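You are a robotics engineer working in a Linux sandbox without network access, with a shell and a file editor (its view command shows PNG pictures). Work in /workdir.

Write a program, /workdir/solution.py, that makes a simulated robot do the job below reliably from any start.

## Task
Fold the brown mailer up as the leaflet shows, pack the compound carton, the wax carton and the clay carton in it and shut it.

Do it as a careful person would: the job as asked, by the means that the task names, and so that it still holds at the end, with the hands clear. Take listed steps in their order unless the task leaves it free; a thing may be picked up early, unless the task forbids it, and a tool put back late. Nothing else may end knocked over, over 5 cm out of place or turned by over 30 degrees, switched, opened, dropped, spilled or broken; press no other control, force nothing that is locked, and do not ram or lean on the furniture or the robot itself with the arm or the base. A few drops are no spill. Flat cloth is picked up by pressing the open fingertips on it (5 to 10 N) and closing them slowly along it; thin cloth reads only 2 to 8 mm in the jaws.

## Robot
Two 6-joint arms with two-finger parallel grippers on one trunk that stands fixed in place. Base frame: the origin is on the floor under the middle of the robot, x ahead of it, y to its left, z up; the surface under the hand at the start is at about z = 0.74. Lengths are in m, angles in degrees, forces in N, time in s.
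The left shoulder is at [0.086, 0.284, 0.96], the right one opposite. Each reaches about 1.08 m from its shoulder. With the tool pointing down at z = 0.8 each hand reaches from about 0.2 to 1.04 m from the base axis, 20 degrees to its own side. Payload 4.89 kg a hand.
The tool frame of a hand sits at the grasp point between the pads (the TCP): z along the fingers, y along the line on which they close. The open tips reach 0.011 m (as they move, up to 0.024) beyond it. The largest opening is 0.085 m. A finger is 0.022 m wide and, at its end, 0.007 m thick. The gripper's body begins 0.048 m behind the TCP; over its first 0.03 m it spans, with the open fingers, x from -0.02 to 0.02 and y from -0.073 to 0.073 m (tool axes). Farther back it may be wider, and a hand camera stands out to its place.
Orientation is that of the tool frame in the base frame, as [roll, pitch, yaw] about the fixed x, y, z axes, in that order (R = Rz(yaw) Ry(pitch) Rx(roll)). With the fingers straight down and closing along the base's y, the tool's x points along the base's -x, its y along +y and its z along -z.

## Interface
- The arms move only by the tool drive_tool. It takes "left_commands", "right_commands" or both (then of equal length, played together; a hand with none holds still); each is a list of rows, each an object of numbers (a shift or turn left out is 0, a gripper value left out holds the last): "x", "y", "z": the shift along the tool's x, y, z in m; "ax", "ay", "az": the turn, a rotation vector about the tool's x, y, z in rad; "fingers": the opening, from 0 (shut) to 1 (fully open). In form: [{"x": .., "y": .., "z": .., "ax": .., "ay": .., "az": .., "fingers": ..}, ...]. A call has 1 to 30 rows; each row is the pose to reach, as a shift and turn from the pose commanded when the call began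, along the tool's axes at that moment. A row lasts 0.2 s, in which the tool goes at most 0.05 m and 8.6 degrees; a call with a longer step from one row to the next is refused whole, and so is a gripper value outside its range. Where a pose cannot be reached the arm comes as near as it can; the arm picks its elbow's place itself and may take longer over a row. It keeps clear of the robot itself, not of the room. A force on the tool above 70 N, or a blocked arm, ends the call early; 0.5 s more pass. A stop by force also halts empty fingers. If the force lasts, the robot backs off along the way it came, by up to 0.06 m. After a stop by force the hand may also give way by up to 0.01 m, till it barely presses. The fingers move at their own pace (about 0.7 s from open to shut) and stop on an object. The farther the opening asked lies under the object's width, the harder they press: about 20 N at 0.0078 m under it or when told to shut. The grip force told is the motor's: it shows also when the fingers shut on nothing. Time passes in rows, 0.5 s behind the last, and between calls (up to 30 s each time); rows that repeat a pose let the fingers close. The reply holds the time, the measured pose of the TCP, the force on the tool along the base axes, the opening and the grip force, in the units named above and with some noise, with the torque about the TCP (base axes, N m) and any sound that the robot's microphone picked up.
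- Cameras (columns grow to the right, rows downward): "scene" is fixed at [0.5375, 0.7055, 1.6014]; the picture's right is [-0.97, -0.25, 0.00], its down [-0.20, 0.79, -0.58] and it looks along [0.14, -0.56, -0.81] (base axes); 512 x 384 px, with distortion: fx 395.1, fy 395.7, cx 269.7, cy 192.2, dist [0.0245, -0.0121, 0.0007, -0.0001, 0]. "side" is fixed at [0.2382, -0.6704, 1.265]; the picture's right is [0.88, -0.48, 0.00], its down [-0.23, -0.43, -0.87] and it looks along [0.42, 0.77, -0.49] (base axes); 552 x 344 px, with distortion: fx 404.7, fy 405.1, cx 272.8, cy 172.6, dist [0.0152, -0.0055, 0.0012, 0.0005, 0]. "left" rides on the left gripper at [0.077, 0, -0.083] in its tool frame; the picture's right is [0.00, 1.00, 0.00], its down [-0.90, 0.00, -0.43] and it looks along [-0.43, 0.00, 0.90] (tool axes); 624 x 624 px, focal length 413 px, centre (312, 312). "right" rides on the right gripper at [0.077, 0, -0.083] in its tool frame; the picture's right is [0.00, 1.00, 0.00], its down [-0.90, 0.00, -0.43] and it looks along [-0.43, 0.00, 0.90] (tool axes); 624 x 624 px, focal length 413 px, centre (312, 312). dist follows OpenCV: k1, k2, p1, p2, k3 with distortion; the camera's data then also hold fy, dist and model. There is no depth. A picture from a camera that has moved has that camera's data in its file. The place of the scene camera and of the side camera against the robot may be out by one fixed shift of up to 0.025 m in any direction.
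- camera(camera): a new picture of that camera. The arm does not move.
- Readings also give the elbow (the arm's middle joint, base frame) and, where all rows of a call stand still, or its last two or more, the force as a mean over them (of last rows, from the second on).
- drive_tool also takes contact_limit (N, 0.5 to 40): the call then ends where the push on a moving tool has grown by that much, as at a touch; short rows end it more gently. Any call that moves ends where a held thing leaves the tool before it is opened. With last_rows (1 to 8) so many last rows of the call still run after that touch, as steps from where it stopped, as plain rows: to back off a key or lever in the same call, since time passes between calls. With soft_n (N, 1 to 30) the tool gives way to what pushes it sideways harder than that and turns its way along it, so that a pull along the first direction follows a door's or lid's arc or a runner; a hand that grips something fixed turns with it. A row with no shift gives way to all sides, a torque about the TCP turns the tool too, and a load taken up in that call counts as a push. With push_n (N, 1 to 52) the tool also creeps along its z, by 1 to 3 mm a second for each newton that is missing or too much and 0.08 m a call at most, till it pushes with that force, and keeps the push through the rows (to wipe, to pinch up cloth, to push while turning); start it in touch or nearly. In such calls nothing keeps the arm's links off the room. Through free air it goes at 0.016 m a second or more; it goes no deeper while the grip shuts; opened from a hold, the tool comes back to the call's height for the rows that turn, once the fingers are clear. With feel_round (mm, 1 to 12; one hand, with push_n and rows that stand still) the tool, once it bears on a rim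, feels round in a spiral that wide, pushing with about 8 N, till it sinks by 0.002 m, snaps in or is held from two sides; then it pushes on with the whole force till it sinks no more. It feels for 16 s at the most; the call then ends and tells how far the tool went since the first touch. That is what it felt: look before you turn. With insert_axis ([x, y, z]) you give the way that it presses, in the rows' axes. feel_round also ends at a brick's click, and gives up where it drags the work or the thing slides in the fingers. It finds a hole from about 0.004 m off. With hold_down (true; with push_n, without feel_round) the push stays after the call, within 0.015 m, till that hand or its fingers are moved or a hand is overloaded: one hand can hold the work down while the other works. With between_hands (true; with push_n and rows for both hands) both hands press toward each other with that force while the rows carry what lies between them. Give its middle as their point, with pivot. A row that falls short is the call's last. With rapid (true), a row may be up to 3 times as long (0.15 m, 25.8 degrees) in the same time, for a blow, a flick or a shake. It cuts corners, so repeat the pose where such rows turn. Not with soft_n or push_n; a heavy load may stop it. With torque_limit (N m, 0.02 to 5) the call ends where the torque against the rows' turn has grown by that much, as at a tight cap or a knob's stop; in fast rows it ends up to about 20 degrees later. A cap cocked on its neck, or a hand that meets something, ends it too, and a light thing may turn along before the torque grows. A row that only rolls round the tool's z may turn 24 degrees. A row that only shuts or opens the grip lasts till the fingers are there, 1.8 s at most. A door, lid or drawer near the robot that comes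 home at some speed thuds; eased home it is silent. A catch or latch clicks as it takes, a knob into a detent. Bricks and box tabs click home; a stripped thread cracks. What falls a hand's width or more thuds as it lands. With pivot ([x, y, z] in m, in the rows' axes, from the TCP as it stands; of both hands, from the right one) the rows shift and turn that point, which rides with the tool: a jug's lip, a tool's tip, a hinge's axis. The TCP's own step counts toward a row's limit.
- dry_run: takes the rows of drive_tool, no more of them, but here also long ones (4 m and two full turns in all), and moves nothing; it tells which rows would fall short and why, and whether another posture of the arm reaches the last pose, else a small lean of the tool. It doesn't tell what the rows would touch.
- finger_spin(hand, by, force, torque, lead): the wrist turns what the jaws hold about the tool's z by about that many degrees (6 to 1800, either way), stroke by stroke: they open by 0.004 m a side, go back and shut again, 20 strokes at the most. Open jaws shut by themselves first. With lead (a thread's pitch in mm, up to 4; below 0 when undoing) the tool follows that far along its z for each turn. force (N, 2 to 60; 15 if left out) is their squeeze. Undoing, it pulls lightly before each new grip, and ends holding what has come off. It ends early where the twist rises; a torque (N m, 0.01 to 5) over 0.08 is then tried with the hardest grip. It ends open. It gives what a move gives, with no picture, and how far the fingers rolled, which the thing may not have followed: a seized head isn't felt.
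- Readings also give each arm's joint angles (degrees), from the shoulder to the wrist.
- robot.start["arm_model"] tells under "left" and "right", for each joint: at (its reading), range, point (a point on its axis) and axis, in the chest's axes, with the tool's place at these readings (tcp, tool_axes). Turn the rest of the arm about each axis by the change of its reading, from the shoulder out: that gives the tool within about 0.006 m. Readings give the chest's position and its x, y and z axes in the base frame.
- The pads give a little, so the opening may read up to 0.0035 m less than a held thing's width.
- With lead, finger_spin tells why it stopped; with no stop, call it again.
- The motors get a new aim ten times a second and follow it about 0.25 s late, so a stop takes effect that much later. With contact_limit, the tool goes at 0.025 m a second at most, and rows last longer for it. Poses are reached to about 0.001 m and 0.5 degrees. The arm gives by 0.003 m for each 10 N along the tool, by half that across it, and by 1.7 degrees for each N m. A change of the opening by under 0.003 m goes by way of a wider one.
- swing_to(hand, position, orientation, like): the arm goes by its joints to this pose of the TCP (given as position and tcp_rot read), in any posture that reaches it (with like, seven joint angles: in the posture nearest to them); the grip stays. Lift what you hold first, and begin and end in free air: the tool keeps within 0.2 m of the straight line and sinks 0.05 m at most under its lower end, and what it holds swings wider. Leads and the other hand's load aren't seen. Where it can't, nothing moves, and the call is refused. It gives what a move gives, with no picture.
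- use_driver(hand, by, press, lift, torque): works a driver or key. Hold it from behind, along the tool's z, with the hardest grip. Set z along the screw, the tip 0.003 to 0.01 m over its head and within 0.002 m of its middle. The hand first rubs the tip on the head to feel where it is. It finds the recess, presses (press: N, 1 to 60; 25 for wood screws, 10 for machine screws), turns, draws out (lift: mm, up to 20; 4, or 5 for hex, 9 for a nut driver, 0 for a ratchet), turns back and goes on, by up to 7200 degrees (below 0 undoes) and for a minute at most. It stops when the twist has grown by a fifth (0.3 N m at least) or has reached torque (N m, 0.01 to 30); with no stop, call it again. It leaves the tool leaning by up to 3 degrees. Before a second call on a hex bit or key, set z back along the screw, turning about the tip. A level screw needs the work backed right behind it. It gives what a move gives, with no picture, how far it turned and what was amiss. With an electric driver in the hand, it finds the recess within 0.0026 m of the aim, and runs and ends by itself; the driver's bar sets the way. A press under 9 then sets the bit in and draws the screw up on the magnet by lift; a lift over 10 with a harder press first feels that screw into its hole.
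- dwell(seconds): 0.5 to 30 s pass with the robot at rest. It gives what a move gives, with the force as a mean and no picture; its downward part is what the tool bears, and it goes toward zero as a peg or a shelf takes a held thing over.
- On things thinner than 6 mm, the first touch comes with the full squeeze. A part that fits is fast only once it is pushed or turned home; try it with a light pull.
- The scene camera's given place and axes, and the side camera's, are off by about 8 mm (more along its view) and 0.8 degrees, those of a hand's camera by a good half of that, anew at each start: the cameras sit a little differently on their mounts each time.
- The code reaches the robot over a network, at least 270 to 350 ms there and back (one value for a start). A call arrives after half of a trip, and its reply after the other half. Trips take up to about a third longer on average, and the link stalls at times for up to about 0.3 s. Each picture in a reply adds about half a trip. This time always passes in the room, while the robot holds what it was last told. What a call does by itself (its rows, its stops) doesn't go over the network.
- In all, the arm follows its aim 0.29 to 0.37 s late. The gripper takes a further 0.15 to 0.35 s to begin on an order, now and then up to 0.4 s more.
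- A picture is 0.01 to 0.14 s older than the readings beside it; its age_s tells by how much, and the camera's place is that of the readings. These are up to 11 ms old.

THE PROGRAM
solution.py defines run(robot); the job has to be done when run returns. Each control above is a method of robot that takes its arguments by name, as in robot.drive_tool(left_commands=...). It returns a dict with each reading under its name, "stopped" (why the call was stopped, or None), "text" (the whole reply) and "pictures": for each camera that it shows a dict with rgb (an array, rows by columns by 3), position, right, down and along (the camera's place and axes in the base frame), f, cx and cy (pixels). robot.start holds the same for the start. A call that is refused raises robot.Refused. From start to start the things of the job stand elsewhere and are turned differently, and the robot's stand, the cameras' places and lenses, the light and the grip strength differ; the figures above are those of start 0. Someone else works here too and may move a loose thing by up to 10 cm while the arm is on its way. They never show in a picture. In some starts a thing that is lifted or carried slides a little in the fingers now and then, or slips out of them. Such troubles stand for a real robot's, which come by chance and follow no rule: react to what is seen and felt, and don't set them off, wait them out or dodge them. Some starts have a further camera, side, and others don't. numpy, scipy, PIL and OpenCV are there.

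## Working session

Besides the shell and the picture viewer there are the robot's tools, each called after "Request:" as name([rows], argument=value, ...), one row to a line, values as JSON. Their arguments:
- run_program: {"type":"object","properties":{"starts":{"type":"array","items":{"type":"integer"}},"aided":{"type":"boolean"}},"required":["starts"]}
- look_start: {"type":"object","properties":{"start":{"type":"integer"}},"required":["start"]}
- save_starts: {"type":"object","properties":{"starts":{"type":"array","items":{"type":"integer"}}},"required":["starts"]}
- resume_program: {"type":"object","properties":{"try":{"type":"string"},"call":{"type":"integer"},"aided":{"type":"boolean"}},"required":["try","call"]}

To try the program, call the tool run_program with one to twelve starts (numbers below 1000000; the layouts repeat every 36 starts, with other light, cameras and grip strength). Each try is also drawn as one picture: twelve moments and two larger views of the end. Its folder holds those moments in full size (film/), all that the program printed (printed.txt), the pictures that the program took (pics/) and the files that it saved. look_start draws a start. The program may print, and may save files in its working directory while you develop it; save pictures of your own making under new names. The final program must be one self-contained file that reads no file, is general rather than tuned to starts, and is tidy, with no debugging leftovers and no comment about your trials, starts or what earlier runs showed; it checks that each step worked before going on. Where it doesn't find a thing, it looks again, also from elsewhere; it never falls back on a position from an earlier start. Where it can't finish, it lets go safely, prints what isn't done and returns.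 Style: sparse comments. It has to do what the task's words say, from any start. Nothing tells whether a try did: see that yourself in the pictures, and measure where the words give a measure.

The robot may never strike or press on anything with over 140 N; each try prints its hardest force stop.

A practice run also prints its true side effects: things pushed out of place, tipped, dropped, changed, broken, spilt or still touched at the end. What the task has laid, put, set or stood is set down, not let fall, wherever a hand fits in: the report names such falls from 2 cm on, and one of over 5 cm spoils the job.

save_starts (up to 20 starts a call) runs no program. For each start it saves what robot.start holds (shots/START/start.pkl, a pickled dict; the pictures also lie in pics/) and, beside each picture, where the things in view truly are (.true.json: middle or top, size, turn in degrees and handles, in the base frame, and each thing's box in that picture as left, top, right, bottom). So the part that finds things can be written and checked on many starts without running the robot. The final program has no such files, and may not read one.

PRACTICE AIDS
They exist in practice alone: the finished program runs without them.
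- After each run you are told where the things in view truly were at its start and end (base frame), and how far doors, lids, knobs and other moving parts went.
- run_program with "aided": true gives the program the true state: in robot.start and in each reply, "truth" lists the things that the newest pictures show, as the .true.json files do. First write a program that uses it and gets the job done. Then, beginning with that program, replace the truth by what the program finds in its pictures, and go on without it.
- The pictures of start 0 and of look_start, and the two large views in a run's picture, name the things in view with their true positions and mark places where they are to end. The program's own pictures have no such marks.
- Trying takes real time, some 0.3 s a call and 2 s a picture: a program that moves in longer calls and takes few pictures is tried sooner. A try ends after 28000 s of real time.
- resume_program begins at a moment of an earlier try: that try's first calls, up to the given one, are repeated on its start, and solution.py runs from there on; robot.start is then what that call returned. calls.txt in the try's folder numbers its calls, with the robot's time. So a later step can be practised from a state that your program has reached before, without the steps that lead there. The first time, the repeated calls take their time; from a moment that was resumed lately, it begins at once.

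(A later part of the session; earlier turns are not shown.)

Request:
run_program(starts=[166,153,159,168,172,174,175,176,178,162,177,169], aided=true)

```text
start 166: the program ran to its end; ended at 880 s after 384 calls; force stops 0; side effects: none; picture: runs/035_start166/film.png
truly, at the start (base frame, m): brown mailer middle [0.618, -0.138, 0.741], turned -108.0 degrees; compound carton middle [0.591, 0.225, 0.749], turned 58.0 degrees; brown mailer inside top [0.622, -0.139, 0.743], turned -108.0 degrees; wax carton middle [0.488, -0.469, 0.748], turned 163.0 degrees; clay carton middle [0.652, -0.505, 0.748], turned 177.0 degrees; brown mailer left front ear middle [0.559, 0.024, 0.741], turned to -0.0 degrees (shut 90.0, open 0.0); brown mailer left outer wall middle [0.663, 0.001, 0.741], turned to 0.0 degrees (shut 90.0, open 0.0); brown mailer left wall top middle [0.675, 0.04, 0.741], turned to 0.0 degrees (shut 90.0, open 0.0); brown mailer left inner wall middle [0.687, 0.078, 0.741], turned to 0.0 degrees (shut 90.0, open 0.0); brown mailer front wall middle [0.517, -0.106, 0.741], turned to 0.0 degrees (shut 90.0, open 0.0); brown mailer right inner wall middle [0.549, -0.354, 0.741], turned to 0.0 degrees (shut 90.0, open 0.0); brown mailer left back ear middle [0.76, -0.04, 0.741], turned to 0.0 degrees (shut 90.0, open 0.0); brown mailer right wall top middle [0.562, -0.316, 0.741], turned to 0.0 degrees (shut 90.0, open 0.0); brown mailer back wall middle [0.72, -0.17, 0.741], turned to -0.0 degrees (shut 90.0, open 0.0); brown mailer right outer wall middle [0.574, -0.277, 0.741], turned to 0.0 degrees (shut 90.0, open 0.0); brown mailer right back ear middle [0.677, -0.3, 0.741], turned to 0.0 degrees (shut 90.0, open 0.0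)
truly, at the end (base frame, m): brown mailer middle [0.587, -0.007, 0.741], turned -91.0 degrees; compound carton middle [0.591, 0.057, 0.752], turned 0.0 degrees; brown mailer inside top [0.591, -0.007, 0.743], turned -91.0 degrees; wax carton middle [0.586, -0.067, 0.751], turned 178.0 degrees; clay carton middle [0.591, -0.001, 0.751], turned 179.0 degrees; brown mailer left wall top middle [0.589, 0.098, 0.816], turned to 92.4 degrees (shut 90.0, open 0.0); brown mailer right wall top middle [0.585, -0.112, 0.816], turned to 92.8 degrees (shut 90.0, open 0.0); brown mailer left lid wing middle [0.589, 0.09, 0.786], turned to 89.2 degrees (shut 90.0, open 0.0); brown mailer left front ear middle [0.551, 0.099, 0.778], turned to 89.6 degrees (shut 90.0, open 0.0); brown mailer left outer wall middle [0.589, 0.101, 0.779], turned to 89.7 degrees (shut 90.0, open 0.0); brown mailer right lid wing middle [0.585, -0.104, 0.786], turned to 91.1 degrees (shut 90.0, open 0.0); brown mailer right front ear middle [0.547, -0.111, 0.778], turned to 89.6 degrees (shut 90.0, open 0.0); brown mailer left inner wall middle [0.589, 0.094, 0.779], turned to 87.0 degrees (shut 90.0, open 0.0); brown mailer right outer wall middle [0.584, -0.116, 0.779], turned to 89.7 degrees (shut 90.0, open 0.0); brown mailer right inner wall middle [0.585, -0.108, 0.779], turned to 86.7 degrees (shut 90.0, open 0.0); brown mailer left back ear middle [0.626, 0.097, 0.777], turned to 89.6 degrees (shut 90.0, open 0.0)
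truly, parts that move: brown mailer left front ear turns from 90 (shut) to 0 (open) degrees: -0 at the start, -27.9 to 153.1 on the way, 89.6 at the end; brown mailer left outer wall turns from 90 (shut) to 0 (open) degrees: 0 at the start, 0 to 91.5 on the way, 89.7 at the end; brown mailer left wall top turns from 90 (shut) to 0 (open) degrees: 0 at the start, -0.7 to 94.6 on the way, 92.4 at the end; brown mailer left inner wall turns from 90 (shut) to 0 (open) degrees: 0 at the start, 0 to 137.4 on the way, 87 at the end; brown mailer front wall turns from 90 (shut) to 0 (open) degrees: 0 at the start, 0 to 147.4 on the way, 89.3 at the end; brown mailer right inner wall turns from 90 (shut) to 0 (open) degrees: 0 at the start, -0.1 to 138.1 on the way, 86.7 at the end; brown mailer left back ear turns from 90 (shut) to 0 (open) degrees: 0 at the start, -18.2 to 150.4 on the way, 89.6 at the end; brown mailer right wall top turns from 90 (shut) to 0 (open) degrees: 0 at the start, 0 to 94.6 on the way, 92.8 at the end

start 153: the program ran to its end; ended at 961 s after 415 calls; force stops 0; side effects: none; picture: runs/035_start153/film.png
truly, at the start (base frame, m): brown mailer middle [0.687, -0.185, 0.741], turned -47.0 degrees; compound carton middle [0.579, 0.354, 0.749], turned 23.0 degrees; brown mailer inside top [0.69, -0.182, 0.743], turned -47.0 degrees; wax carton middle [0.57, -0.406, 0.748], turned 45.0 degrees; clay carton middle [0.643, -0.518, 0.748], turned 159.0 degrees; brown mailer left back ear middle [0.672, -0.013, 0.741], turned to 0.0 degrees (shut 90.0, open 0.0); brown mailer left lid wing middle [0.759, 0.051, 0.741], turned to 0.0 degrees (shut 90.0, open 0.0); brown mailer left wall top middle [0.561, -0.047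, 0.741], turned to 0.0 degrees (shut 90.0, open 0.0); brown mailer left inner wall middle [0.533, -0.017, 0.741], turned to 0.0 degrees (shut 90.0, open 0.0); brown mailer left outer wall middle [0.588, -0.077, 0.741], turned to 0.0 degrees (shut 90.0, open 0.0); brown mailer back wall middle [0.766, -0.113, 0.741], turned to -0.0 degrees (shut 90.0, open 0.0); brown mailer lid middle [0.843, -0.042, 0.741], turned to 0.0 degrees (shut 90.0, open 0.0); brown mailer left front ear middle [0.517, -0.155, 0.741], turned to -0.0 degrees (shut 90.0, open 0.0); brown mailer right front ear middle [0.702, -0.356, 0.741], turned to -0.0 degrees (shut 90.0, open 0.0); brown mailer tuck flap middle [0.917, 0.027, 0.741], turned to -0.0 degrees (shut 90.0, open 0.0); brown mailer front wall middle [0.609, -0.257, 0.741], turned to 0.0 degrees (shut 90.0, open 0.0)
truly, at the end (base frame, m): brown mailer middle [0.63, 0.0, 0.741], turned -90.0 degrees; compound carton middle [0.635, 0.065, 0.752], turned 1.0 degrees; brown mailer inside top [0.634, 0.0, 0.743], turned -90.0 degrees; wax carton middle [0.633, -0.059, 0.751], turned -1.0 degrees; clay carton middle [0.632, 0.006, 0.751], turned 180.0 degrees; brown mailer left wall top middle [0.63, 0.105, 0.816], turned to 90.8 degrees (shut 90.0, open 0.0); brown mailer right wall top middle [0.629, -0.105, 0.816], turned to 92.1 degrees (shut 90.0, open 0.0); brown mailer left front ear middle [0.589, 0.105, 0.78], turned to 89.6 degrees (shut 90.0, open 0.0); brown mailer left lid wing middle [0.63, 0.097, 0.786], turned to 89.3 degrees (shut 90.0, open 0.0); brown mailer right front ear middle [0.589, -0.105, 0.78], turned to 89.6 degrees (shut 90.0, open 0.0); brown mailer left outer wall middle [0.63, 0.108, 0.779], turned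 to 89.6 degrees (shut 90.0, open 0.0); brown mailer right lid wing middle [0.63, -0.098, 0.786], turned to 89.3 degrees (shut 90.0, open 0.0); brown mailer left inner wall middle [0.63, 0.101, 0.779], turned to 88.7 degrees (shut 90.0, open 0.0); brown mailer right outer wall middle [0.629, -0.109, 0.779], turned to 89.6 degrees (shut 90.0, open 0.0); brown mailer right inner wall middle [0.629, -0.102, 0.779], turned to 87.4 degrees (shut 90.0, open 0.0); brown mailer left back ear middle [0.667, 0.105, 0.777], turned to 89.6 degrees (shut 90.0, open 0.0)
truly, parts that move: brown mailer left back ear turns from 90 (shut) to 0 (open) degrees: 0 at the start, -19.4 to 149.7 on the way, 89.6 at the end; brown mailer left lid wing turns from 90 (shut) to 0 (open) degrees: 0 at the start, -0.1 to 161.1 on the way, 89.3 at the end; brown mailer left wall top turns from 90 (shut) to 0 (open) degrees: 0 at the start, -0.8 to 94.5 on the way, 90.8 at the end; brown mailer left inner wall turns from 90 (shut) to 0 (open) degrees: 0 at the start, -0.1 to 135.5 on the way, 88.7 at the end; brown mailer left outer wall turns from 90 (shut) to 0 (open) degrees: 0 at the start, -0.1 to 91.8 on the way, 89.6 at the end; brown mailer back wall turns from 90 (shut) to 0 (open) degrees: -0 at the start, -0 to 145.9 on the way, 91 at the end; brown mailer lid turns from 90 (shut) to 0 (open) degrees: 0 at the start, -10.1 to 91 on the way, 91 at the end; brown mailer left front ear turns from 90 (shut) to 0 (open) degrees: -0 at the start, -28.2 to 154.4 on the way, 89.6 at the end

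start 159: the program ran to its end; ended at 922 s after 408 calls; force stops 0; side effects: none; picture: runs/035_start159/film.png
truly, at the start (base frame, m): brown mailer middle [0.692, -0.012, 0.741], turned -68.0 degrees; compound carton middle [0.729, 0.348, 0.749], turned 178.0 degrees; brown mailer inside top [0.695, -0.01, 0.743], turned -68.0 degrees; wax carton middle [0.743, -0.354, 0.748], turned -9.0 degrees; clay carton middle [0.766, -0.479, 0.748], turned 136.0 degrees; brown mailer left inner wall middle [0.607, 0.199, 0.741], turned to 0.0 degrees (shut 90.0, open 0.0); brown mailer left wall top middle [0.622, 0.162, 0.741], turned to 0.0 degrees (shut 90.0, open 0.0); brown mailer left outer wall middle [0.637, 0.124, 0.741], turned to 0.0 degrees (shut 90.0, open 0.0); brown mailer left front ear middle [0.543, 0.076, 0.741], turned to -0.0 degrees (shut 90.0, open 0.0); brown mailer left back ear middle [0.739, 0.154, 0.741], turned to 0.0 degrees (shut 90.0, open 0.0); brown mailer right front ear middle [0.645, -0.177, 0.741], turned to -0.0 degrees (shut 90.0, open 0.0); brown mailer left lid wing middle [0.842, 0.184, 0.741], turned to 0.0 degrees (shut 90.0, open 0.0); brown mailer right inner wall middle [0.776, -0.223, 0.741], turned to 0.0 degrees (shut 90.0, open 0.0); brown mailer front wall middle [0.593, -0.051, 0.741], turned to 0.0 degrees (shut 90.0, open 0.0); brown mailer right wall top middle [0.761, -0.185, 0.741], turned to 0.0 degrees (shut 90.0, open 0.0); brown mailer right outer wall middle [0.746, -0.147, 0.741], turned to 0.0 degrees (shut 90.0, open 0.0)
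truly, at the end (base frame, m): brown mailer middle [0.65, -0.004, 0.741], turned -90.0 degrees; compound carton middle [0.654, 0.06, 0.752], turned -179.0 degrees; brown mailer inside top [0.654, -0.004, 0.743], turned -90.0 degrees; wax carton middle [0.655, -0.063, 0.751], turned -1.0 degrees; clay carton middle [0.655, 0.002, 0.751], turned 180.0 degrees; brown mailer left wall top middle [0.65, 0.101, 0.816], turned to 92.1 degrees (shut 90.0, open 0.0); brown mailer right wall top middle [0.65, -0.109, 0.817], turned to 86.1 degrees (shut 90.0, open 0.0); brown mailer left lid wing middle [0.651, 0.093, 0.786], turned to 89.2 degrees (shut 90.0, open 0.0); brown mailer left front ear middle [0.612, 0.101, 0.778], turned to 89.6 degrees (shut 90.0, open 0.0); brown mailer right lid wing middle [0.651, -0.102, 0.786], turned to 89.2 degrees (shut 90.0, open 0.0); brown mailer right front ear middle [0.612, -0.109, 0.778], turned to 89.6 degrees (shut 90.0, open 0.0); brown mailer left outer wall middle [0.65, 0.104, 0.779], turned to 89.7 degrees (shut 90.0, open 0.0); brown mailer left inner wall middle [0.65, 0.097, 0.779], turned to 87.3 degrees (shut 90.0, open 0.0); brown mailer right outer wall middle [0.65, -0.113, 0.779], turned to 89.7 degrees (shut 90.0, open 0.0); brown mailer right inner wall middle [0.65, -0.106, 0.78], turned to 93.3 degrees (shut 90.0, open 0.0); brown mailer left back ear middle [0.687, 0.101, 0.777], turned to 89.6 degrees (shut 90.0, open 0.0)
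truly, parts that move: brown mailer left inner wall turns from 90 (shut) to 0 (open) degrees: 0 at the start, 0 to 136.7 on the way, 87.3 at the end; brown mailer left wall top turns from 90 (shut) to 0 (open) degrees: 0 at the start, -0.7 to 93.7 on the way, 92.1 at the end; brown mailer left outer wall turns from 90 (shut) to 0 (open) degrees: 0 at the start, -0.1 to 94.1 on the way, 89.7 at the end; brown mailer left front ear turns from 90 (shut) to 0 (open) degrees: -0 at the start, -27.9 to 151.3 on the way, 89.6 at the end; brown mailer left back ear turns from 90 (shut) to 0 (open) degrees: 0 at the start, -19.4 to 150.3 on the way, 89.6 at the end; brown mailer right front ear turns from 90 (shut) to 0 (open) degrees: -0 at the start, -27.9 to 151.4 on the way, 89.6 at the end; brown mailer left lid wing turns from 90 (shut) to 0 (open) degrees: 0 at the start, -1.1 to 163.4 on the way, 89.2 at the end; brown mailer right inner wall turns from 90 (shut) to 0 (open) degrees: 0 at the start, -0.1 to 137.2 on the way, 93.3 at the end

start 168: the program ran to its end; ended at 909 s after 398 calls; force stops 0; side effects: none; picture: runs/035_start168/film.png
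truly, at the start (base frame, m): brown mailer middle [0.674, -0.026, 0.741], turned -97.0 degrees; compound carton middle [0.665, 0.366, 0.749], turned -30.0 degrees; brown mailer inside top [0.678, -0.027, 0.743], turned -97.0 degrees; wax carton middle [0.658, -0.358, 0.748], turned 81.0 degrees; clay carton middle [0.763, -0.356, 0.748], turned 162.0 degrees; brown mailer right inner wall middle [0.645, -0.252, 0.741], turned to 0.0 degrees (shut 90.0, open 0.0); brown mailer right wall top middle [0.65, -0.212, 0.741], turned to 0.0 degrees (shut 90.0, open 0.0); brown mailer right front ear middle [0.552, -0.148, 0.741], turned to -0.0 degrees (shut 90.0, open 0.0); brown mailer right outer wall middle [0.655, -0.171, 0.741], turned to 0.0 degrees (shut 90.0, open 0.0); brown mailer right back ear middle [0.761, -0.175, 0.741], turned to 0.0 degrees (shut 90.0, open 0.0); brown mailer front wall middle [0.569, -0.013, 0.741], turned to 0.0 degrees (shut 90.0, open 0.0); brown mailer left wall top middle [0.698, 0.159, 0.741], turned to 0.0 degrees (shut 90.0, open 0.0); brown mailer left inner wall middle [0.703, 0.199, 0.741], turned to 0.0 degrees (shut 90.0, open 0.0); brown mailer left outer wall middle [0.693, 0.119, 0.741], turned to 0.0 degrees (shut 90.0, open 0.0); brown mailer left front ear middle [0.587, 0.122, 0.741], turned to -0.0 degrees (shut 90.0, open 0.0); brown mailer back wall middle [0.78, -0.04, 0.741], turned to -0.0 degrees (shut 90.0, open 0.0)
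truly, at the end (base frame, m): brown mailer middle [0.641, -0.001, 0.741], turned -92.0 degrees; compound carton middle [0.649, 0.068, 0.752], turned -1.0 degrees; brown mailer inside top [0.645, -0.001, 0.743], turned -92.0 degrees; wax carton middle [0.643, -0.062, 0.751], turned -2.0 degrees; clay carton middle [0.647, 0.006, 0.751], turned 178.0 degrees; brown mailer left wall top middle [0.644, 0.104, 0.816], turned to 92.8 degrees (shut 90.0, open 0.0); brown mailer right wall top middle [0.638, -0.106, 0.816], turned to 92.6 degrees (shut 90.0, open 0.0); brown mailer left lid wing middle [0.644, 0.096, 0.786], turned to 89.2 degrees (shut 90.0, open 0.0); brown mailer left front ear middle [0.606, 0.105, 0.778], turned to 89.6 degrees (shut 90.0, open 0.0); brown mailer left outer wall middle [0.644, 0.107, 0.779], turned to 89.7 degrees (shut 90.0, open 0.0); brown mailer right lid wing middle [0.638, -0.099, 0.786], turned to 89.2 degrees (shut 90.0, open 0.0); brown mailer right front ear middle [0.6, -0.105, 0.778], turned to 89.6 degrees (shut 90.0, open 0.0); brown mailer left inner wall middle [0.644, 0.1, 0.779], turned to 86.7 degrees (shut 90.0, open 0.0); brown mailer right outer wall middle [0.638, -0.11, 0.779], turned to 89.7 degrees (shut 90.0, open 0.0); brown mailer right inner wall middle [0.638, -0.103, 0.779], turned to 86.8 degrees (shut 90.0, open 0.0); brown mailer left back ear middle [0.681, 0.103, 0.777], turned to 89.6 degrees (shut 90.0, open 0.0)
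truly, parts that move: brown mailer right inner wall turns from 90 (shut) to 0 (open) degrees: 0 at the start, 0 to 138.1 on the way, 86.8 at the end; brown mailer right wall top turns from 90 (shut) to 0 (open) degrees: 0 at the start, 0 to 94.1 on the way, 92.6 at the end; brown mailer right front ear turns from 90 (shut) to 0 (open) degrees: -0 at the start, -27.7 to 153.6 on the way, 89.6 at the end; brown mailer right outer wall turns from 90 (shut) to 0 (open) degrees: 0 at the start, 0 to 92.4 on the way, 89.7 at the end; brown mailer right back ear turns from 90 (shut) to 0 (open) degrees: 0 at the start, -19.3 to 147.1 on the way, 89.6 at the end; brown mailer front wall turns from 90 (shut) to 0 (open) degrees: 0 at the start, 0 to 146.9 on the way, 89.3 at the end; brown mailer left wall top turns from 90 (shut) to 0 (open) degrees: 0 at the start, -0.7 to 94.5 on the way, 92.8 at the end; brown mailer left inner wall turns from 90 (shut) to 0 (open) degrees: 0 at the start, 0 to 135.8 on the way, 86.7 at the end

start 172: the program ran to its end; ended at 1024 s after 444 calls; force stops 0; side effects: none; picture: runs/035_start172/film.png
truly, at the start (base frame, m): brown mailer middle [0.723, -0.122, 0.741], turned -10.0 degrees; compound carton middle [0.53, 0.204, 0.749], turned 109.0 degrees; brown mailer inside top [0.723, -0.118, 0.743], turned -10.0 degrees; wax carton middle [0.596, -0.359, 0.748], turned -129.0 degrees; clay carton middle [0.697, -0.527, 0.748], turned -49.0 degrees; brown mailer left back ear middle [0.606, 0.005, 0.741], turned to 0.0 degrees (shut 90.0, open 0.0); brown mailer left lid wing middle [0.635, 0.108, 0.741], turned to 0.0 degrees (shut 90.0, open 0.0); brown mailer left wall top middle [0.539,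 -0.09, 0.741], turned to 0.0 degrees (shut 90.0, open 0.0); brown mailer left inner wall middle [0.499, -0.084, 0.741], turned to 0.0 degrees (shut 90.0, open 0.0); brown mailer left outer wall middle [0.579, -0.097, 0.741], turned to 0.0 degrees (shut 90.0, open 0.0); brown mailer back wall middle [0.741, -0.017, 0.741], turned to -0.0 degrees (shut 90.0, open 0.0); brown mailer lid middle [0.759, 0.086, 0.741], turned to 0.0 degrees (shut 90.0, open 0.0); brown mailer left front ear middle [0.571, -0.203, 0.741], turned to -0.0 degrees (shut 90.0, open 0.0); brown mailer front wall middle [0.705, -0.227, 0.741], turned to 0.0 degrees (shut 90.0, open 0.0); brown mailer tuck flap middle [0.776, 0.186, 0.741], turned to -0.0 degrees (shut 90.0, open 0.0); brown mailer right front ear middle [0.839, -0.249, 0.741], turned to -0.0 degrees (shut 90.0, open 0.0)
truly, at the end (base frame, m): brown mailer middle [0.582, -0.004, 0.741], turned -88.0 degrees; compound carton middle [0.582, 0.063, 0.752], turned -178.0 degrees; brown mailer inside top [0.586, -0.004, 0.743], turned -88.0 degrees; wax carton middle [0.586, -0.067, 0.751], turned -180.0 degrees; clay carton middle [0.588, 0.002, 0.751], turned 1.0 degrees; brown mailer left wall top middle [0.58, 0.101, 0.816], turned to 92.5 degrees (shut 90.0, open 0.0); brown mailer right wall top middle [0.585, -0.109, 0.816], turned to 92.6 degrees (shut 90.0, open 0.0); brown mailer left front ear middle [0.542, 0.1, 0.778], turned to 89.6 degrees (shut 90.0, open 0.0); brown mailer left lid wing middle [0.58, 0.093, 0.786], turned to 89.2 degrees (shut 90.0, open 0.0); brown mailer left outer wall middle [0.579, 0.104, 0.779], turned to 89.7 degrees (shut 90.0, open 0.0); brown mailer right lid wing middle [0.585, -0.101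, 0.786], turned to 89.2 degrees (shut 90.0, open 0.0); brown mailer right front ear middle [0.547, -0.11, 0.778], turned to 89.6 degrees (shut 90.0, open 0.0); brown mailer left inner wall middle [0.58, 0.097, 0.779], turned to 87.0 degrees (shut 90.0, open 0.0); brown mailer right outer wall middle [0.585, -0.113, 0.779], turned to 89.7 degrees (shut 90.0, open 0.0); brown mailer right inner wall middle [0.585, -0.105, 0.779], turned to 86.8 degrees (shut 90.0, open 0.0); brown mailer left back ear middle [0.616, 0.102, 0.777], turned to 89.6 degrees (shut 90.0, open 0.0)
truly, parts that move: brown mailer left back ear turns from 90 (shut) to 0 (open) degrees: 0 at the start, -19.9 to 152.1 on the way, 89.6 at the end; brown mailer left lid wing turns from 90 (shut) to 0 (open) degrees: 0 at the start, -0.8 to 163.6 on the way, 89.2 at the end; brown mailer left wall top turns from 90 (shut) to 0 (open) degrees: 0 at the start, -0.7 to 94.5 on the way, 92.5 at the end; brown mailer left inner wall turns from 90 (shut) to 0 (open) degrees: 0 at the start, -0.1 to 136.3 on the way, 87 at the end; brown mailer left outer wall turns from 90 (shut) to 0 (open) degrees: 0 at the start, -0.1 to 94.4 on the way, 89.7 at the end; brown mailer back wall turns from 90 (shut) to 0 (open) degrees: -0 at the start, -0 to 146.1 on the way, 91 at the end; brown mailer lid turns from 90 (shut) to 0 (open) degrees: 0 at the start, -11.1 to 91 on the way, 91 at the end; brown mailer left front ear turns from 90 (shut) to 0 (open) degrees: -0 at the start, -27.9 to 153.2 on the way, 89.6 at the end

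start 174: the program ran to its end; ended at 909 s after 383 calls; force stops 0; side effects: none; picture: runs/035_start174/film.png
truly, at the start (base frame, m): brown mailer middle [0.66, -0.12, 0.741], turned -111.0 degrees; compound carton middle [0.556, 0.151, 0.749], turned 122.0 degrees; brown mailer inside top [0.664, -0.122, 0.743], turned -111.0 degrees; wax carton middle [0.712, -0.517, 0.748], turned -123.0 degrees; clay carton middle [0.885, -0.414, 0.748], turned -157.0 degrees; brown mailer right inner wall middle [0.578, -0.332, 0.741], turned to 0.0 degrees (shut 90.0, open 0.0); brown mailer left front ear middle [0.611, 0.045, 0.741], turned to -0.0 degrees (shut 90.0, open 0.0); brown mailer right wall top middle [0.593, -0.295, 0.741], turned to 0.0 degrees (shut 90.0, open 0.0); brown mailer right outer wall middle [0.607, -0.256, 0.741], turned to 0.0 degrees (shut 90.0, open 0.0); brown mailer left wall top middle [0.727, 0.054, 0.741], turned to 0.0 degrees (shut 90.0, open 0.0); brown mailer right front ear middle [0.513, -0.21, 0.741], turned to -0.0 degrees (shut 90.0, open 0.0); brown mailer left outer wall middle [0.712, 0.016, 0.741], turned to 0.0 degrees (shut 90.0, open 0.0); brown mailer left inner wall middle [0.742, 0.092, 0.741], turned to 0.0 degrees (shut 90.0, open 0.0); brown mailer front wall middle [0.561, -0.082, 0.741], turned to 0.0 degrees (shut 90.0, open 0.0); brown mailer right back ear middle [0.709, -0.285, 0.741], turned to 0.0 degrees (shut 90.0, open 0.0); brown mailer left back ear middle [0.807, -0.031, 0.741], turned to 0.0 degrees (shut 90.0, open 0.0)
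truly, at the end (base frame, m): brown mailer middle [0.631, -0.001, 0.741], turned -89.0 degrees; compound carton middle [0.635, 0.064, 0.752], turned -179.0 degrees; brown mailer inside top [0.635, -0.001, 0.743], turned -89.0 degrees; wax carton middle [0.635, -0.059, 0.751], turned -178.0 degrees; clay carton middle [0.633, 0.005, 0.751], turned -180.0 degrees; brown mailer left wall top middle [0.63, 0.104, 0.816], turned to 92.9 degrees (shut 90.0, open 0.0); brown mailer right wall top middle [0.632, -0.106, 0.816], turned to 93.1 degrees (shut 90.0, open 0.0); brown mailer left front ear middle [0.592, 0.103, 0.778], turned to 89.6 degrees (shut 90.0, open 0.0); brown mailer left lid wing middle [0.63, 0.096, 0.786], turned to 89.4 degrees (shut 90.0, open 0.0); brown mailer left outer wall middle [0.63, 0.107, 0.779], turned to 89.7 degrees (shut 90.0, open 0.0); brown mailer right lid wing middle [0.632, -0.099, 0.786], turned to 89.2 degrees (shut 90.0, open 0.0); brown mailer right front ear middle [0.594, -0.107, 0.778], turned to 89.6 degrees (shut 90.0, open 0.0); brown mailer left inner wall middle [0.63, 0.1, 0.779], turned to 86.6 degrees (shut 90.0, open 0.0); brown mailer right outer wall middle [0.632, -0.11, 0.779], turned to 89.7 degrees (shut 90.0, open 0.0); brown mailer right inner wall middle [0.632, -0.103, 0.779], turned to 86.4 degrees (shut 90.0, open 0.0); brown mailer left back ear middle [0.667, 0.104, 0.777], turned to 89.6 degrees (shut 90.0, open 0.0)
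truly, parts that move: brown mailer right inner wall turns from 90 (shut) to 0 (open) degrees: 0 at the start, 0 to 137.9 on the way, 86.4 at the end; brown mailer left front ear turns from 90 (shut) to 0 (open) degrees: -0 at the start, -27.9 to 153 on the way, 89.6 at the end; brown mailer right wall top turns from 90 (shut) to 0 (open) degrees: 0 at the start, 0 to 94.5 on the way, 93.1 at the end; brown mailer right outer wall turns from 90 (shut) to 0 (open) degrees: 0 at the start, 0 to 92.3 on the way, 89.7 at the end; brown mailer left wall top turns from 90 (shut) to 0 (open) degrees: 0 at the start, -0.7 to 94.4 on the way, 92.9 at the end; brown mailer right front ear turns from 90 (shut) to 0 (open) degrees: -0 at the start, -27.9 to 153.1 on the way, 89.6 at the end; brown mailer left outer wall turns from 90 (shut) to 0 (open) degrees: 0 at the start, 0 to 92.2 on the way, 89.7 at the end; brown mailer left inner wall turns from 90 (shut) to 0 (open) degrees: 0 at the start, 0 to 138 on the way, 86.6 at the end

start 175: the program ran to its end; ended at 906 s after 383 calls; force stops 0; side effects: none; picture: runs/035_start175/film.png
truly, at the start (base frame, m): brown mailer middle [0.686, -0.014, 0.741], turned -95.0 degrees; compound carton middle [0.577, 0.313, 0.749], turned 167.0 degrees; brown mailer inside top [0.69, -0.014, 0.743], turned -95.0 degrees; wax carton middle [0.805, -0.256, 0.748], turned 79.0 degrees; clay carton middle [0.788, -0.42, 0.748], turned 65.0 degrees; brown mailer right inner wall middle [0.668, -0.241, 0.741], turned to 0.0 degrees (shut 90.0, open 0.0); brown mailer right wall top middle [0.671, -0.2, 0.741], turned to 0.0 degrees (shut 90.0, open 0.0); brown mailer left wall top middle [0.701,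 0.172, 0.741], turned to 0.0 degrees (shut 90.0, open 0.0); brown mailer left outer wall middle [0.698, 0.131, 0.741], turned to 0.0 degrees (shut 90.0, open 0.0); brown mailer left inner wall middle [0.704, 0.212, 0.741], turned to 0.0 degrees (shut 90.0, open 0.0); brown mailer left front ear middle [0.592, 0.13, 0.741], turned to -0.0 degrees (shut 90.0, open 0.0); brown mailer right outer wall middle [0.674, -0.16, 0.741], turned to 0.0 degrees (shut 90.0, open 0.0); brown mailer right back ear middle [0.78, -0.159, 0.741], turned to 0.0 degrees (shut 90.0, open 0.0); brown mailer right front ear middle [0.57, -0.141, 0.741], turned to -0.0 degrees (shut 90.0, open 0.0); brown mailer left back ear middle [0.802, 0.113, 0.741], turned to 0.0 degrees (shut 90.0, open 0.0); brown mailer front wall middle [0.58, -0.006, 0.741], turned to 0.0 degrees (shut 90.0, open 0.0)
truly, at the end (base frame, m): brown mailer middle [0.64, 0.001, 0.741], turned -93.0 degrees; compound carton middle [0.646, 0.068, 0.752], turned 177.0 degrees; brown mailer inside top [0.644, 0.0, 0.743], turned -93.0 degrees; wax carton middle [0.639, -0.057, 0.751], turned -5.0 degrees; clay carton middle [0.647, 0.009, 0.751], turned -4.0 degrees; brown mailer left wall top middle [0.646, 0.106, 0.816], turned to 92.8 degrees (shut 90.0, open 0.0); brown mailer right wall top middle [0.634, -0.105, 0.816], turned to 92.9 degrees (shut 90.0, open 0.0); brown mailer left front ear middle [0.607, 0.108, 0.779], turned to 89.6 degrees (shut 90.0, open 0.0); brown mailer left lid wing middle [0.646, 0.098, 0.786], turned to 89.2 degrees (shut 90.0, open 0.0); brown mailer right front ear middle [0.595, -0.102, 0.779], turned to 89.6 degrees (shut 90.0, open 0.0); brown mailer right lid wing middle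 [0.635, -0.097, 0.786], turned to 89.2 degrees (shut 90.0, open 0.0); brown mailer left outer wall middle [0.646, 0.109, 0.779], turned to 89.7 degrees (shut 90.0, open 0.0); brown mailer left inner wall middle [0.646, 0.102, 0.779], turned to 86.6 degrees (shut 90.0, open 0.0); brown mailer right outer wall middle [0.634, -0.108, 0.779], turned to 89.7 degrees (shut 90.0, open 0.0); brown mailer right inner wall middle [0.635, -0.101, 0.779], turned to 86.5 degrees (shut 90.0, open 0.0); brown mailer left back ear middle [0.683, 0.103, 0.777], turned to 89.6 degrees (shut 90.0, open 0.0)
truly, parts that move: brown mailer right inner wall turns from 90 (shut) to 0 (open) degrees: 0 at the start, 0 to 138.1 on the way, 86.5 at the end; brown mailer right wall top turns from 90 (shut) to 0 (open) degrees: 0 at the start, 0 to 94.7 on the way, 92.9 at the end; brown mailer left wall top turns from 90 (shut) to 0 (open) degrees: 0 at the start, -0.7 to 94.8 on the way, 92.8 at the end; brown mailer left outer wall turns from 90 (shut) to 0 (open) degrees: 0 at the start, 0 to 91.9 on the way, 89.7 at the end; brown mailer left inner wall turns from 90 (shut) to 0 (open) degrees: 0 at the start, 0 to 136.8 on the way, 86.6 at the end; brown mailer left front ear turns from 90 (shut) to 0 (open) degrees: -0 at the start, -27.9 to 149.1 on the way, 89.6 at the end; brown mailer right outer wall turns from 90 (shut) to 0 (open) degrees: 0 at the start, 0 to 92.2 on the way, 89.7 at the end; brown mailer right back ear turns from 90 (shut) to 0 (open) degrees: 0 at the start, -19.3 to 152.7 on the way, 89.6 at the end

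start 176: the program ran to its end; ended at 879 s after 372 calls; force stops 0; side effects: none; picture: runs/035_start176/film.png
truly, at the start (base frame, m): brown mailer middle [0.663, -0.041, 0.741], turned -94.0 degrees; compound carton middle [0.757, 0.352, 0.749], turned -55.0 degrees; brown mailer inside top [0.667, -0.042, 0.743], turned -94.0 degrees; wax carton middle [0.542, -0.486, 0.748], turned 155.0 degrees; clay carton middle [0.827, -0.293, 0.748], turned 174.0 degrees; brown mailer left wall top middle [0.677, 0.145, 0.741], turned to 0.0 degrees (shut 90.0, open 0.0); brown mailer left outer wall middle [0.674, 0.104, 0.741], turned to 0.0 degrees (shut 90.0, open 0.0); brown mailer left front ear middle [0.568, 0.102, 0.741], turned to -0.0 degrees (shut 90.0, open 0.0); brown mailer left inner wall middle [0.68, 0.185, 0.741], turned to 0.0 degrees (shut 90.0, open 0.0); brown mailer right inner wall middle [0.645, -0.268, 0.741], turned to 0.0 degrees (shut 90.0, open 0.0); brown mailer right wall top middle [0.649, -0.228, 0.741], turned to 0.0 degrees (shut 90.0, open 0.0); brown mailer left back ear middle [0.778, 0.087, 0.741], turned to 0.0 degrees (shut 90.0, open 0.0); brown mailer front wall middle [0.557, -0.033, 0.741], turned to 0.0 degrees (shut 90.0, open 0.0); brown mailer right outer wall middle [0.652, -0.187, 0.741], turned to 0.0 degrees (shut 90.0, open 0.0); brown mailer right back ear middle [0.757, -0.185, 0.741], turned to 0.0 degrees (shut 90.0, open 0.0); brown mailer right front ear middle [0.547, -0.169, 0.741], turned to -0.0 degrees (shut 90.0, open 0.0)
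truly, at the end (base frame, m): brown mailer middle [0.632, -0.003, 0.741], turned -91.0 degrees; compound carton middle [0.639, 0.066, 0.752], turned -1.0 degrees; brown mailer inside top [0.636, -0.003, 0.743], turned -91.0 degrees; wax carton middle [0.632, -0.064, 0.751], turned 177.0 degrees; clay carton middle [0.635, 0.004, 0.751], turned 179.0 degrees; brown mailer left wall top middle [0.634, 0.102, 0.816], turned to 93.0 degrees (shut 90.0, open 0.0); brown mailer right wall top middle [0.63, -0.108, 0.817], turned to 90.0 degrees (shut 90.0, open 0.0); brown mailer left lid wing middle [0.635, 0.095, 0.786], turned to 89.2 degrees (shut 90.0, open 0.0); brown mailer left front ear middle [0.596, 0.103, 0.778], turned to 89.6 degrees (shut 90.0, open 0.0); brown mailer left outer wall middle [0.635, 0.106, 0.779], turned to 89.7 degrees (shut 90.0, open 0.0); brown mailer right lid wing middle [0.63, -0.1, 0.786], turned to 89.2 degrees (shut 90.0, open 0.0); brown mailer right front ear middle [0.592, -0.107, 0.778], turned to 89.6 degrees (shut 90.0, open 0.0); brown mailer left inner wall middle [0.634, 0.099, 0.779], turned to 86.5 degrees (shut 90.0, open 0.0); brown mailer right outer wall middle [0.629, -0.111, 0.779], turned to 89.6 degrees (shut 90.0, open 0.0); brown mailer right inner wall middle [0.63, -0.104, 0.78], turned to 89.4 degrees (shut 90.0, open 0.0); brown mailer left back ear middle [0.671, 0.102, 0.777], turned to 89.6 degrees (shut 90.0, open 0.0)
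truly, parts that move: brown mailer left wall top turns from 90 (shut) to 0 (open) degrees: 0 at the start, -0.7 to 94.4 on the way, 93 at the end; brown mailer left outer wall turns from 90 (shut) to 0 (open) degrees: 0 at the start, 0 to 91.4 on the way, 89.7 at the end; brown mailer left front ear turns from 90 (shut) to 0 (open) degrees: -0 at the start, -27.9 to 152.5 on the way, 89.6 at the end; brown mailer left inner wall turns from 90 (shut) to 0 (open) degrees: 0 at the start, 0 to 135.7 on the way, 86.5 at the end; brown mailer right inner wall turns from 90 (shut) to 0 (open) degrees: 0 at the start, 0 to 136.9 on the way, 89.4 at the end; brown mailer right wall top turns from 90 (shut) to 0 (open) degrees: 0 at the start, 0 to 91.3 on the way, 90 at the end; brown mailer left back ear turns from 90 (shut) to 0 (open) degrees: 0 at the start, -19.4 to 148.5 on the way, 89.6 at the end; brown mailer front wall turns from 90 (shut) to 0 (open) degrees: 0 at the start, 0 to 147.4 on the way, 89.3 at the end

start 178: the program ran to its end; ended at 925 s after 395 calls; force stops 0; side effects: none; picture: runs/035_start178/film.png
truly, at the start (base frame, m): brown mailer middle [0.618, 0.015, 0.741], turned -126.0 degrees; compound carton middle [0.673, 0.444, 0.749], turned -98.0 degrees; brown mailer inside top [0.621, 0.013, 0.743], turned -126.0 degrees; wax carton middle [0.661, -0.301, 0.748], turned 106.0 degrees; clay carton middle [0.795, -0.35, 0.748], turned -85.0 degrees; brown mailer left front ear middle [0.614, 0.188, 0.741], turned to -0.0 degrees (shut 90.0, open 0.0); brown mailer right inner wall middle [0.484, -0.168, 0.741], turned to 0.0 degrees (shut 90.0, open 0.0); brown mailer right wall top middle [0.508, -0.135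, 0.741], turned to 0.0 degrees (shut 90.0, open 0.0); brown mailer left outer wall middle [0.705, 0.133, 0.741], turned to 0.0 degrees (shut 90.0, open 0.0); brown mailer left wall top middle [0.729, 0.166, 0.741], turned to 0.0 degrees (shut 90.0, open 0.0); brown mailer left inner wall middle [0.753, 0.198, 0.741], turned to 0.0 degrees (shut 90.0, open 0.0); brown mailer right outer wall middle [0.532, -0.102, 0.741], turned to -0.0 degrees (shut 90.0, open 0.0); brown mailer right back ear middle [0.622, -0.157, 0.741], turned to 0.0 degrees (shut 90.0, open 0.0); brown mailer front wall middle [0.533, 0.078, 0.741], turned to 0.0 degrees (shut 90.0, open 0.0); brown mailer right front ear middle [0.453, -0.032, 0.741], turned to -0.0 degrees (shut 90.0, open 0.0); brown mailer right lid wing middle [0.715, -0.211, 0.741], turned to 0.0 degrees (shut 90.0, open 0.0)
truly, at the end (base frame, m): brown mailer middle [0.634, -0.006, 0.741], turned -91.0 degrees; compound carton middle [0.637, 0.061, 0.752], turned -180.0 degrees; brown mailer inside top [0.638, -0.006, 0.743], turned -91.0 degrees; wax carton middle [0.636, -0.069, 0.751], turned 179.0 degrees; clay carton middle [0.639, -0.002, 0.751], turned 0.0 degrees; brown mailer left wall top middle [0.635, 0.099, 0.816], turned to 92.9 degrees (shut 90.0, open 0.0); brown mailer right wall top middle [0.633, -0.111, 0.816], turned to 93.0 degrees (shut 90.0, open 0.0); brown mailer left lid wing middle [0.635, 0.091, 0.786], turned to 89.2 degrees (shut 90.0, open 0.0); brown mailer left front ear middle [0.597, 0.099, 0.778], turned to 89.6 degrees (shut 90.0, open 0.0); brown mailer left outer wall middle [0.635, 0.102, 0.779], turned to 89.7 degrees (shut 90.0, open 0.0); brown mailer left inner wall middle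 [0.635, 0.095, 0.779], turned to 86.5 degrees (shut 90.0, open 0.0); brown mailer right lid wing middle [0.634, -0.104, 0.786], turned to 89.2 degrees (shut 90.0, open 0.0); brown mailer right front ear middle [0.595, -0.111, 0.778], turned to 89.6 degrees (shut 90.0, open 0.0); brown mailer right outer wall middle [0.633, -0.115, 0.779], turned to 89.7 degrees (shut 90.0, open 0.0); brown mailer right inner wall middle [0.633, -0.108, 0.779], turned to 86.4 degrees (shut 90.0, open 0.0); brown mailer left back ear middle [0.672, 0.099, 0.777], turned to 89.6 degrees (shut 90.0, open 0.0)
truly, parts that move: brown mailer left front ear turns from 90 (shut) to 0 (open) degrees: -0 at the start, -35 to 152.3 on the way, 89.6 at the end; brown mailer right inner wall turns from 90 (shut) to 0 (open) degrees: 0 at the start, -0.1 to 137.7 on the way, 86.4 at the end; brown mailer right wall top turns from 90 (shut) to 0 (open) degrees: 0 at the start, 0 to 94.6 on the way, 93 at the end; brown mailer left outer wall turns from 90 (shut) to 0 (open) degrees: 0 at the start, -0.1 to 94.3 on the way, 89.7 at the end; brown mailer left wall top turns from 90 (shut) to 0 (open) degrees: 0 at the start, -0.7 to 94.6 on the way, 92.9 at the end; brown mailer left inner wall turns from 90 (shut) to 0 (open) degrees: 0 at the start, 0 to 138 on the way, 86.5 at the end; brown mailer right outer wall turns from 90 (shut) to 0 (open) degrees: -0 at the start, -0 to 91.5 on the way, 89.7 at the end; brown mailer right back ear turns from 90 (shut) to 0 (open) degrees: 0 at the start, -19.1 to 151.5 on the way, 89.6 at the end

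start 162: the program ran to its end; ended at 897 s after 386 calls; force stops 0; side effects: none; picture: runs/035_start162/film.png
truly, at the start (base frame, m): brown mailer middle [0.53, -0.047, 0.741], turned -80.0 degrees; compound carton middle [0.514, 0.343, 0.749], turned 11.0 degrees; brown mailer inside top [0.534, -0.046, 0.743], turned -80.0 degrees; wax carton middle [0.534, -0.37, 0.748], turned 12.0 degrees; clay carton middle [0.503, -0.478, 0.748], turned -179.0 degrees; brown mailer left back ear middle [0.611, 0.105, 0.741], turned to 0.0 degrees (shut 90.0, open 0.0); brown mailer left lid wing middle [0.718, 0.112, 0.741], turned to 0.0 degrees (shut 90.0, open 0.0); brown mailer left wall top middle [0.499, 0.138, 0.741], turned to 0.0 degrees (shut 90.0, open 0.0); brown mailer left inner wall middle [0.492, 0.177, 0.741], turned to 0.0 degrees (shut 90.0, open 0.0); brown mailer left outer wall middle [0.506, 0.097, 0.741], turned to 0.0 degrees (shut 90.0, open 0.0); brown mailer back wall middle [0.635, -0.029, 0.741], turned to -0.0 degrees (shut 90.0, open 0.0); brown mailer lid middle [0.738, -0.012, 0.741], turned to 0.0 degrees (shut 90.0, open 0.0); brown mailer right inner wall middle [0.567, -0.271, 0.741], turned to 0.0 degrees (shut 90.0, open 0.0); brown mailer tuck flap middle [0.838, 0.005, 0.741], turned to -0.0 degrees (shut 90.0, open 0.0); brown mailer left front ear middle [0.404, 0.071, 0.741], turned to -0.0 degrees (shut 90.0, open 0.0); brown mailer right wall top middle [0.561, -0.231, 0.741], turned to 0.0 degrees (shut 90.0, open 0.0)
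truly, at the end (base frame, m): brown mailer middle [0.549, -0.007, 0.741], turned -90.0 degrees; compound carton middle [0.55, 0.061, 0.752], turned 1.0 degrees; brown mailer inside top [0.553, -0.007, 0.743], turned -90.0 degrees; wax carton middle [0.553, -0.068, 0.751], turned 1.0 degrees; clay carton middle [0.555, 0.0, 0.751], turned -180.0 degrees; brown mailer left wall top middle [0.549, 0.099, 0.817], turned to 88.9 degrees (shut 90.0, open 0.0); brown mailer right wall top middle [0.55, -0.112, 0.816], turned to 92.2 degrees (shut 90.0, open 0.0); brown mailer left front ear middle [0.509, 0.098, 0.779], turned to 89.6 degrees (shut 90.0, open 0.0); brown mailer left lid wing middle [0.549, 0.09, 0.786], turned to 90.4 degrees (shut 90.0, open 0.0); brown mailer right front ear middle [0.51, -0.112, 0.779], turned to 89.6 degrees (shut 90.0, open 0.0); brown mailer right lid wing middle [0.55, -0.104, 0.786], turned to 89.2 degrees (shut 90.0, open 0.0); brown mailer left outer wall middle [0.549, 0.102, 0.779], turned to 89.6 degrees (shut 90.0, open 0.0); brown mailer left inner wall middle [0.549, 0.095, 0.78], turned to 90.6 degrees (shut 90.0, open 0.0); brown mailer right outer wall middle [0.55, -0.115, 0.779], turned to 89.6 degrees (shut 90.0, open 0.0); brown mailer right inner wall middle [0.55, -0.108, 0.779], turned to 87.2 degrees (shut 90.0, open 0.0); brown mailer left back ear middle [0.586, 0.099, 0.777], turned to 89.6 degrees (shut 90.0, open 0.0)
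truly, parts that move: brown mailer left back ear turns from 90 (shut) to 0 (open) degrees: 0 at the start, -19.9 to 151.7 on the way, 89.6 at the end; brown mailer left lid wing turns from 90 (shut) to 0 (open) degrees: 0 at the start, -0.3 to 162 on the way, 90.4 at the end; brown mailer left wall top turns from 90 (shut) to 0 (open) degrees: 0 at the start, -0.7 to 92.1 on the way, 88.9 at the end; brown mailer left inner wall turns from 90 (shut) to 0 (open) degrees: 0 at the start, 0 to 137.4 on the way, 90.6 at the end; brown mailer left outer wall turns from 90 (shut) to 0 (open) degrees: 0 at the start, -0.1 to 90.4 on the way, 89.6 at the end; brown mailer back wall turns from 90 (shut) to 0 (open) degrees: -0 at the start, -0 to 146.1 on the way, 91 at the end; brown mailer lid turns from 90 (shut) to 0 (open) degrees: 0 at the start, -10.5 to 91 on the way, 91 at the end; brown mailer right inner wall turns from 90 (shut) to 0 (open) degrees: 0 at the start, 0 to 137.3 on the way, 87.2 at the end

start 177: the program ran to its end; ended at 1039 s after 450 calls; force stops 0; side effects: none; picture: runs/035_start177/film.png
truly, at the start (base frame, m): brown mailer middle [0.651, 0.025, 0.741], turned 171.0 degrees; compound carton middle [0.512, 0.359, 0.749], turned 129.0 degrees; brown mailer inside top [0.651, 0.021, 0.743], turned 171.0 degrees; wax carton middle [0.474, -0.377, 0.748], turned 93.0 degrees; clay carton middle [0.559, -0.457, 0.748], turned 79.0 degrees; brown mailer tuck flap middle [0.605, -0.284, 0.741], turned to -0.0 degrees (shut 90.0, open 0.0); brown mailer right front ear middle [0.532, 0.149, 0.741], turned to -0.0 degrees (shut 90.0, open 0.0); brown mailer right outer wall middle [0.507, 0.047, 0.741], turned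 to 0.0 degrees (shut 90.0, open 0.0); brown mailer lid middle [0.62, -0.184, 0.741], turned to 0.0 degrees (shut 90.0, open 0.0); brown mailer right wall top middle [0.467, 0.053, 0.741], turned to 0.0 degrees (shut 90.0, open 0.0); brown mailer front wall middle [0.667, 0.13, 0.741], turned to 0.0 degrees (shut 90.0, open 0.0); brown mailer left lid wing middle [0.744, -0.204, 0.741], turned to 0.0 degrees (shut 90.0, open 0.0); brown mailer right inner wall middle [0.427, 0.059, 0.741], turned to 0.0 degrees (shut 90.0, open 0.0); brown mailer right back ear middle [0.501, -0.059, 0.741], turned to 0.0 degrees (shut 90.0, open 0.0); brown mailer right lid wing middle [0.496, -0.166, 0.741], turned to 0.0 degrees (shut 90.0, open 0.0); brown mailer back wall middle [0.636, -0.081, 0.741], turned to -0.0 degrees (shut 90.0, open 0.0)
truly, at the end (base frame, m): brown mailer middle [0.554, 0.006, 0.741], turned -91.0 degrees; compound carton middle [0.562, 0.069, 0.752], turned 179.0 degrees; brown mailer inside top [0.558, 0.006, 0.743], turned -91.0 degrees; wax carton middle [0.552, -0.054, 0.751], turned -180.0 degrees; clay carton middle [0.558, 0.011, 0.751], turned -1.0 degrees; brown mailer left wall top middle [0.557, 0.111, 0.816], turned to 92.4 degrees (shut 90.0, open 0.0); brown mailer right wall top middle [0.552, -0.099, 0.816], turned to 92.6 degrees (shut 90.0, open 0.0); brown mailer left front ear middle [0.518, 0.112, 0.779], turned to 89.6 degrees (shut 90.0, open 0.0); brown mailer left lid wing middle [0.557, 0.102, 0.786], turned to 91.5 degrees (shut 90.0, open 0.0); brown mailer left outer wall middle [0.557, 0.114, 0.779], turned to 89.7 degrees (shut 90.0, open 0.0); brown mailer right front ear middle [0.513, -0.098, 0.779], turned to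 89.6 degrees (shut 90.0, open 0.0); brown mailer right lid wing middle [0.552, -0.092, 0.786], turned to 89.2 degrees (shut 90.0, open 0.0); brown mailer left inner wall middle [0.557, 0.107, 0.779], turned to 87.0 degrees (shut 90.0, open 0.0); brown mailer right outer wall middle [0.551, -0.103, 0.779], turned to 89.7 degrees (shut 90.0, open 0.0); brown mailer right inner wall middle [0.552, -0.096, 0.779], turned to 86.8 degrees (shut 90.0, open 0.0); brown mailer left back ear middle [0.594, 0.11, 0.777], turned to 89.6 degrees (shut 90.0, open 0.0)
truly, parts that move: brown mailer tuck flap turns from 90 (shut) to 0 (open) degrees: -0 at the start, -0 to 108.1 on the way, 88.6 at the end; brown mailer right front ear turns from 90 (shut) to 0 (open) degrees: -0 at the start, -27.9 to 153.3 on the way, 89.6 at the end; brown mailer right outer wall turns from 90 (shut) to 0 (open) degrees: 0 at the start, 0 to 95.1 on the way, 89.7 at the end; brown mailer lid turns from 90 (shut) to 0 (open) degrees: 0 at the start, -10.1 to 91 on the way, 91 at the end; brown mailer right wall top turns from 90 (shut) to 0 (open) degrees: 0 at the start, 0 to 94.7 on the way, 92.6 at the end; brown mailer front wall turns from 90 (shut) to 0 (open) degrees: 0 at the start, 0 to 147.4 on the way, 87.8 at the end; brown mailer left lid wing turns from 90 (shut) to 0 (open) degrees: 0 at the start, -0.7 to 164.6 on the way, 91.5 at the end; brown mailer right inner wall turns from 90 (shut) to 0 (open) degrees: 0 at the start, -0.1 to 138.6 on the way, 86.8 at the end

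start 169: the program ran to its end; ended at 983 s after 432 calls; force stops 0; side effects: none; picture: runs/035_start169/film.png
truly, at the start (base frame, m): brown mailer middle [0.629, -0.203, 0.741], turned 12.0 degrees; compound carton middle [0.525, 0.279, 0.749], turned 79.0 degrees; brown mailer inside top [0.629, -0.199, 0.743], turned 12.0 degrees; wax carton middle [0.528, -0.599, 0.748], turned -177.0 degrees; clay carton middle [0.571, -0.457, 0.748], turned -137.0 degrees; brown mailer lid middle [0.584, 0.003, 0.741], turned to 0.0 degrees (shut 90.0, open 0.0); brown mailer back wall middle [0.607, -0.099, 0.741], turned to -0.0 degrees (shut 90.0, open 0.0); brown mailer left lid wing middle [0.461, -0.023, 0.741], turned to 0.0 degrees (shut 90.0, open 0.0); brown mailer left back ear middle [0.474, -0.13, 0.741], turned to 0.0 degrees (shut 90.0, open 0.0); brown mailer tuck flap middle [0.562, 0.102, 0.741], turned to -0.0 degrees (shut 90.0, open 0.0); brown mailer right lid wing middle [0.707, 0.031, 0.741], turned to 0.0 degrees (shut 90.0, open 0.0); brown mailer right back ear middle [0.74, -0.071, 0.741], turned to 0.0 degrees (shut 90.0, open 0.0); brown mailer left front ear middle [0.519, -0.335, 0.741], turned to -0.0 degrees (shut 90.0, open 0.0); brown mailer left inner wall middle [0.408, -0.252, 0.741], turned to 0.0 degrees (shut 90.0, open 0.0); brown mailer left outer wall middle [0.487, -0.234, 0.741], turned to 0.0 degrees (shut 90.0, open 0.0); brown mailer left wall top middle [0.447, -0.243, 0.741], turned to 0.0 degrees (shut 90.0, open 0.0)
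truly, at the end (base frame, m): brown mailer middle [0.548, -0.006, 0.741], turned -88.0 degrees; compound carton middle [0.548, 0.061, 0.752], turned 3.0 degrees; brown mailer inside top [0.552, -0.006, 0.743], turned -88.0 degrees; wax carton middle [0.554, -0.066, 0.751], turned -179.0 degrees; clay carton middle [0.55, -0.001, 0.751], turned -178.0 degrees; brown mailer left wall top middle [0.544, 0.099, 0.816], turned to 92.7 degrees (shut 90.0, open 0.0); brown mailer right wall top middle [0.551, -0.111, 0.816], turned to 92.9 degrees (shut 90.0, open 0.0); brown mailer left front ear middle [0.506, 0.098, 0.778], turned to 89.6 degrees (shut 90.0, open 0.0); brown mailer left lid wing middle [0.545, 0.091, 0.786], turned to 89.2 degrees (shut 90.0, open 0.0); brown mailer right lid wing middle [0.551, -0.103, 0.786], turned to 89.2 degrees (shut 90.0, open 0.0); brown mailer right front ear middle [0.513, -0.112, 0.778], turned to 89.6 degrees (shut 90.0, open 0.0); brown mailer left outer wall middle [0.544, 0.103, 0.779], turned to 89.7 degrees (shut 90.0, open 0.0); brown mailer left inner wall middle [0.544, 0.095, 0.779], turned to 86.7 degrees (shut 90.0, open 0.0); brown mailer right outer wall middle [0.551, -0.114, 0.779], turned to 89.7 degrees (shut 90.0, open 0.0); brown mailer right inner wall middle [0.551, -0.107, 0.779], turned to 86.5 degrees (shut 90.0, open 0.0); brown mailer left back ear middle [0.581, 0.101, 0.777], turned to 89.6 degrees (shut 90.0, open 0.0)
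truly, parts that move: brown mailer lid turns from 90 (shut) to 0 (open) degrees: 0 at the start, -11.3 to 91 on the way, 91 at the end; brown mailer back wall turns from 90 (shut) to 0 (open) degrees: -0 at the start, -0 to 145.6 on the way, 91 at the end; brown mailer left lid wing turns from 90 (shut) to 0 (open) degrees: 0 at the start, -0.3 to 162.4 on the way, 89.2 at the end; brown mailer left back ear turns from 90 (shut) to 0 (open) degrees: 0 at the start, -18.9 to 152.6 on the way, 89.6 at the end; brown mailer tuck flap turns from 90 (shut) to 0 (open) degrees: -0 at the start, -0 to 106 on the way, 88.7 at the end; brown mailer right lid wing turns from 90 (shut) to 0 (open) degrees: 0 at the start, -1.4 to 161.7 on the way, 89.2 at the end; brown mailer right back ear turns from 90 (shut) to 0 (open) degrees: 0 at the start, -18.9 to 153.7 on the way, 89.6 at the end; brown mailer left front ear turns from 90 (shut) to 0 (open) degrees: -0 at the start, -23 to 153.2 on the way, 89.6 at the end
```

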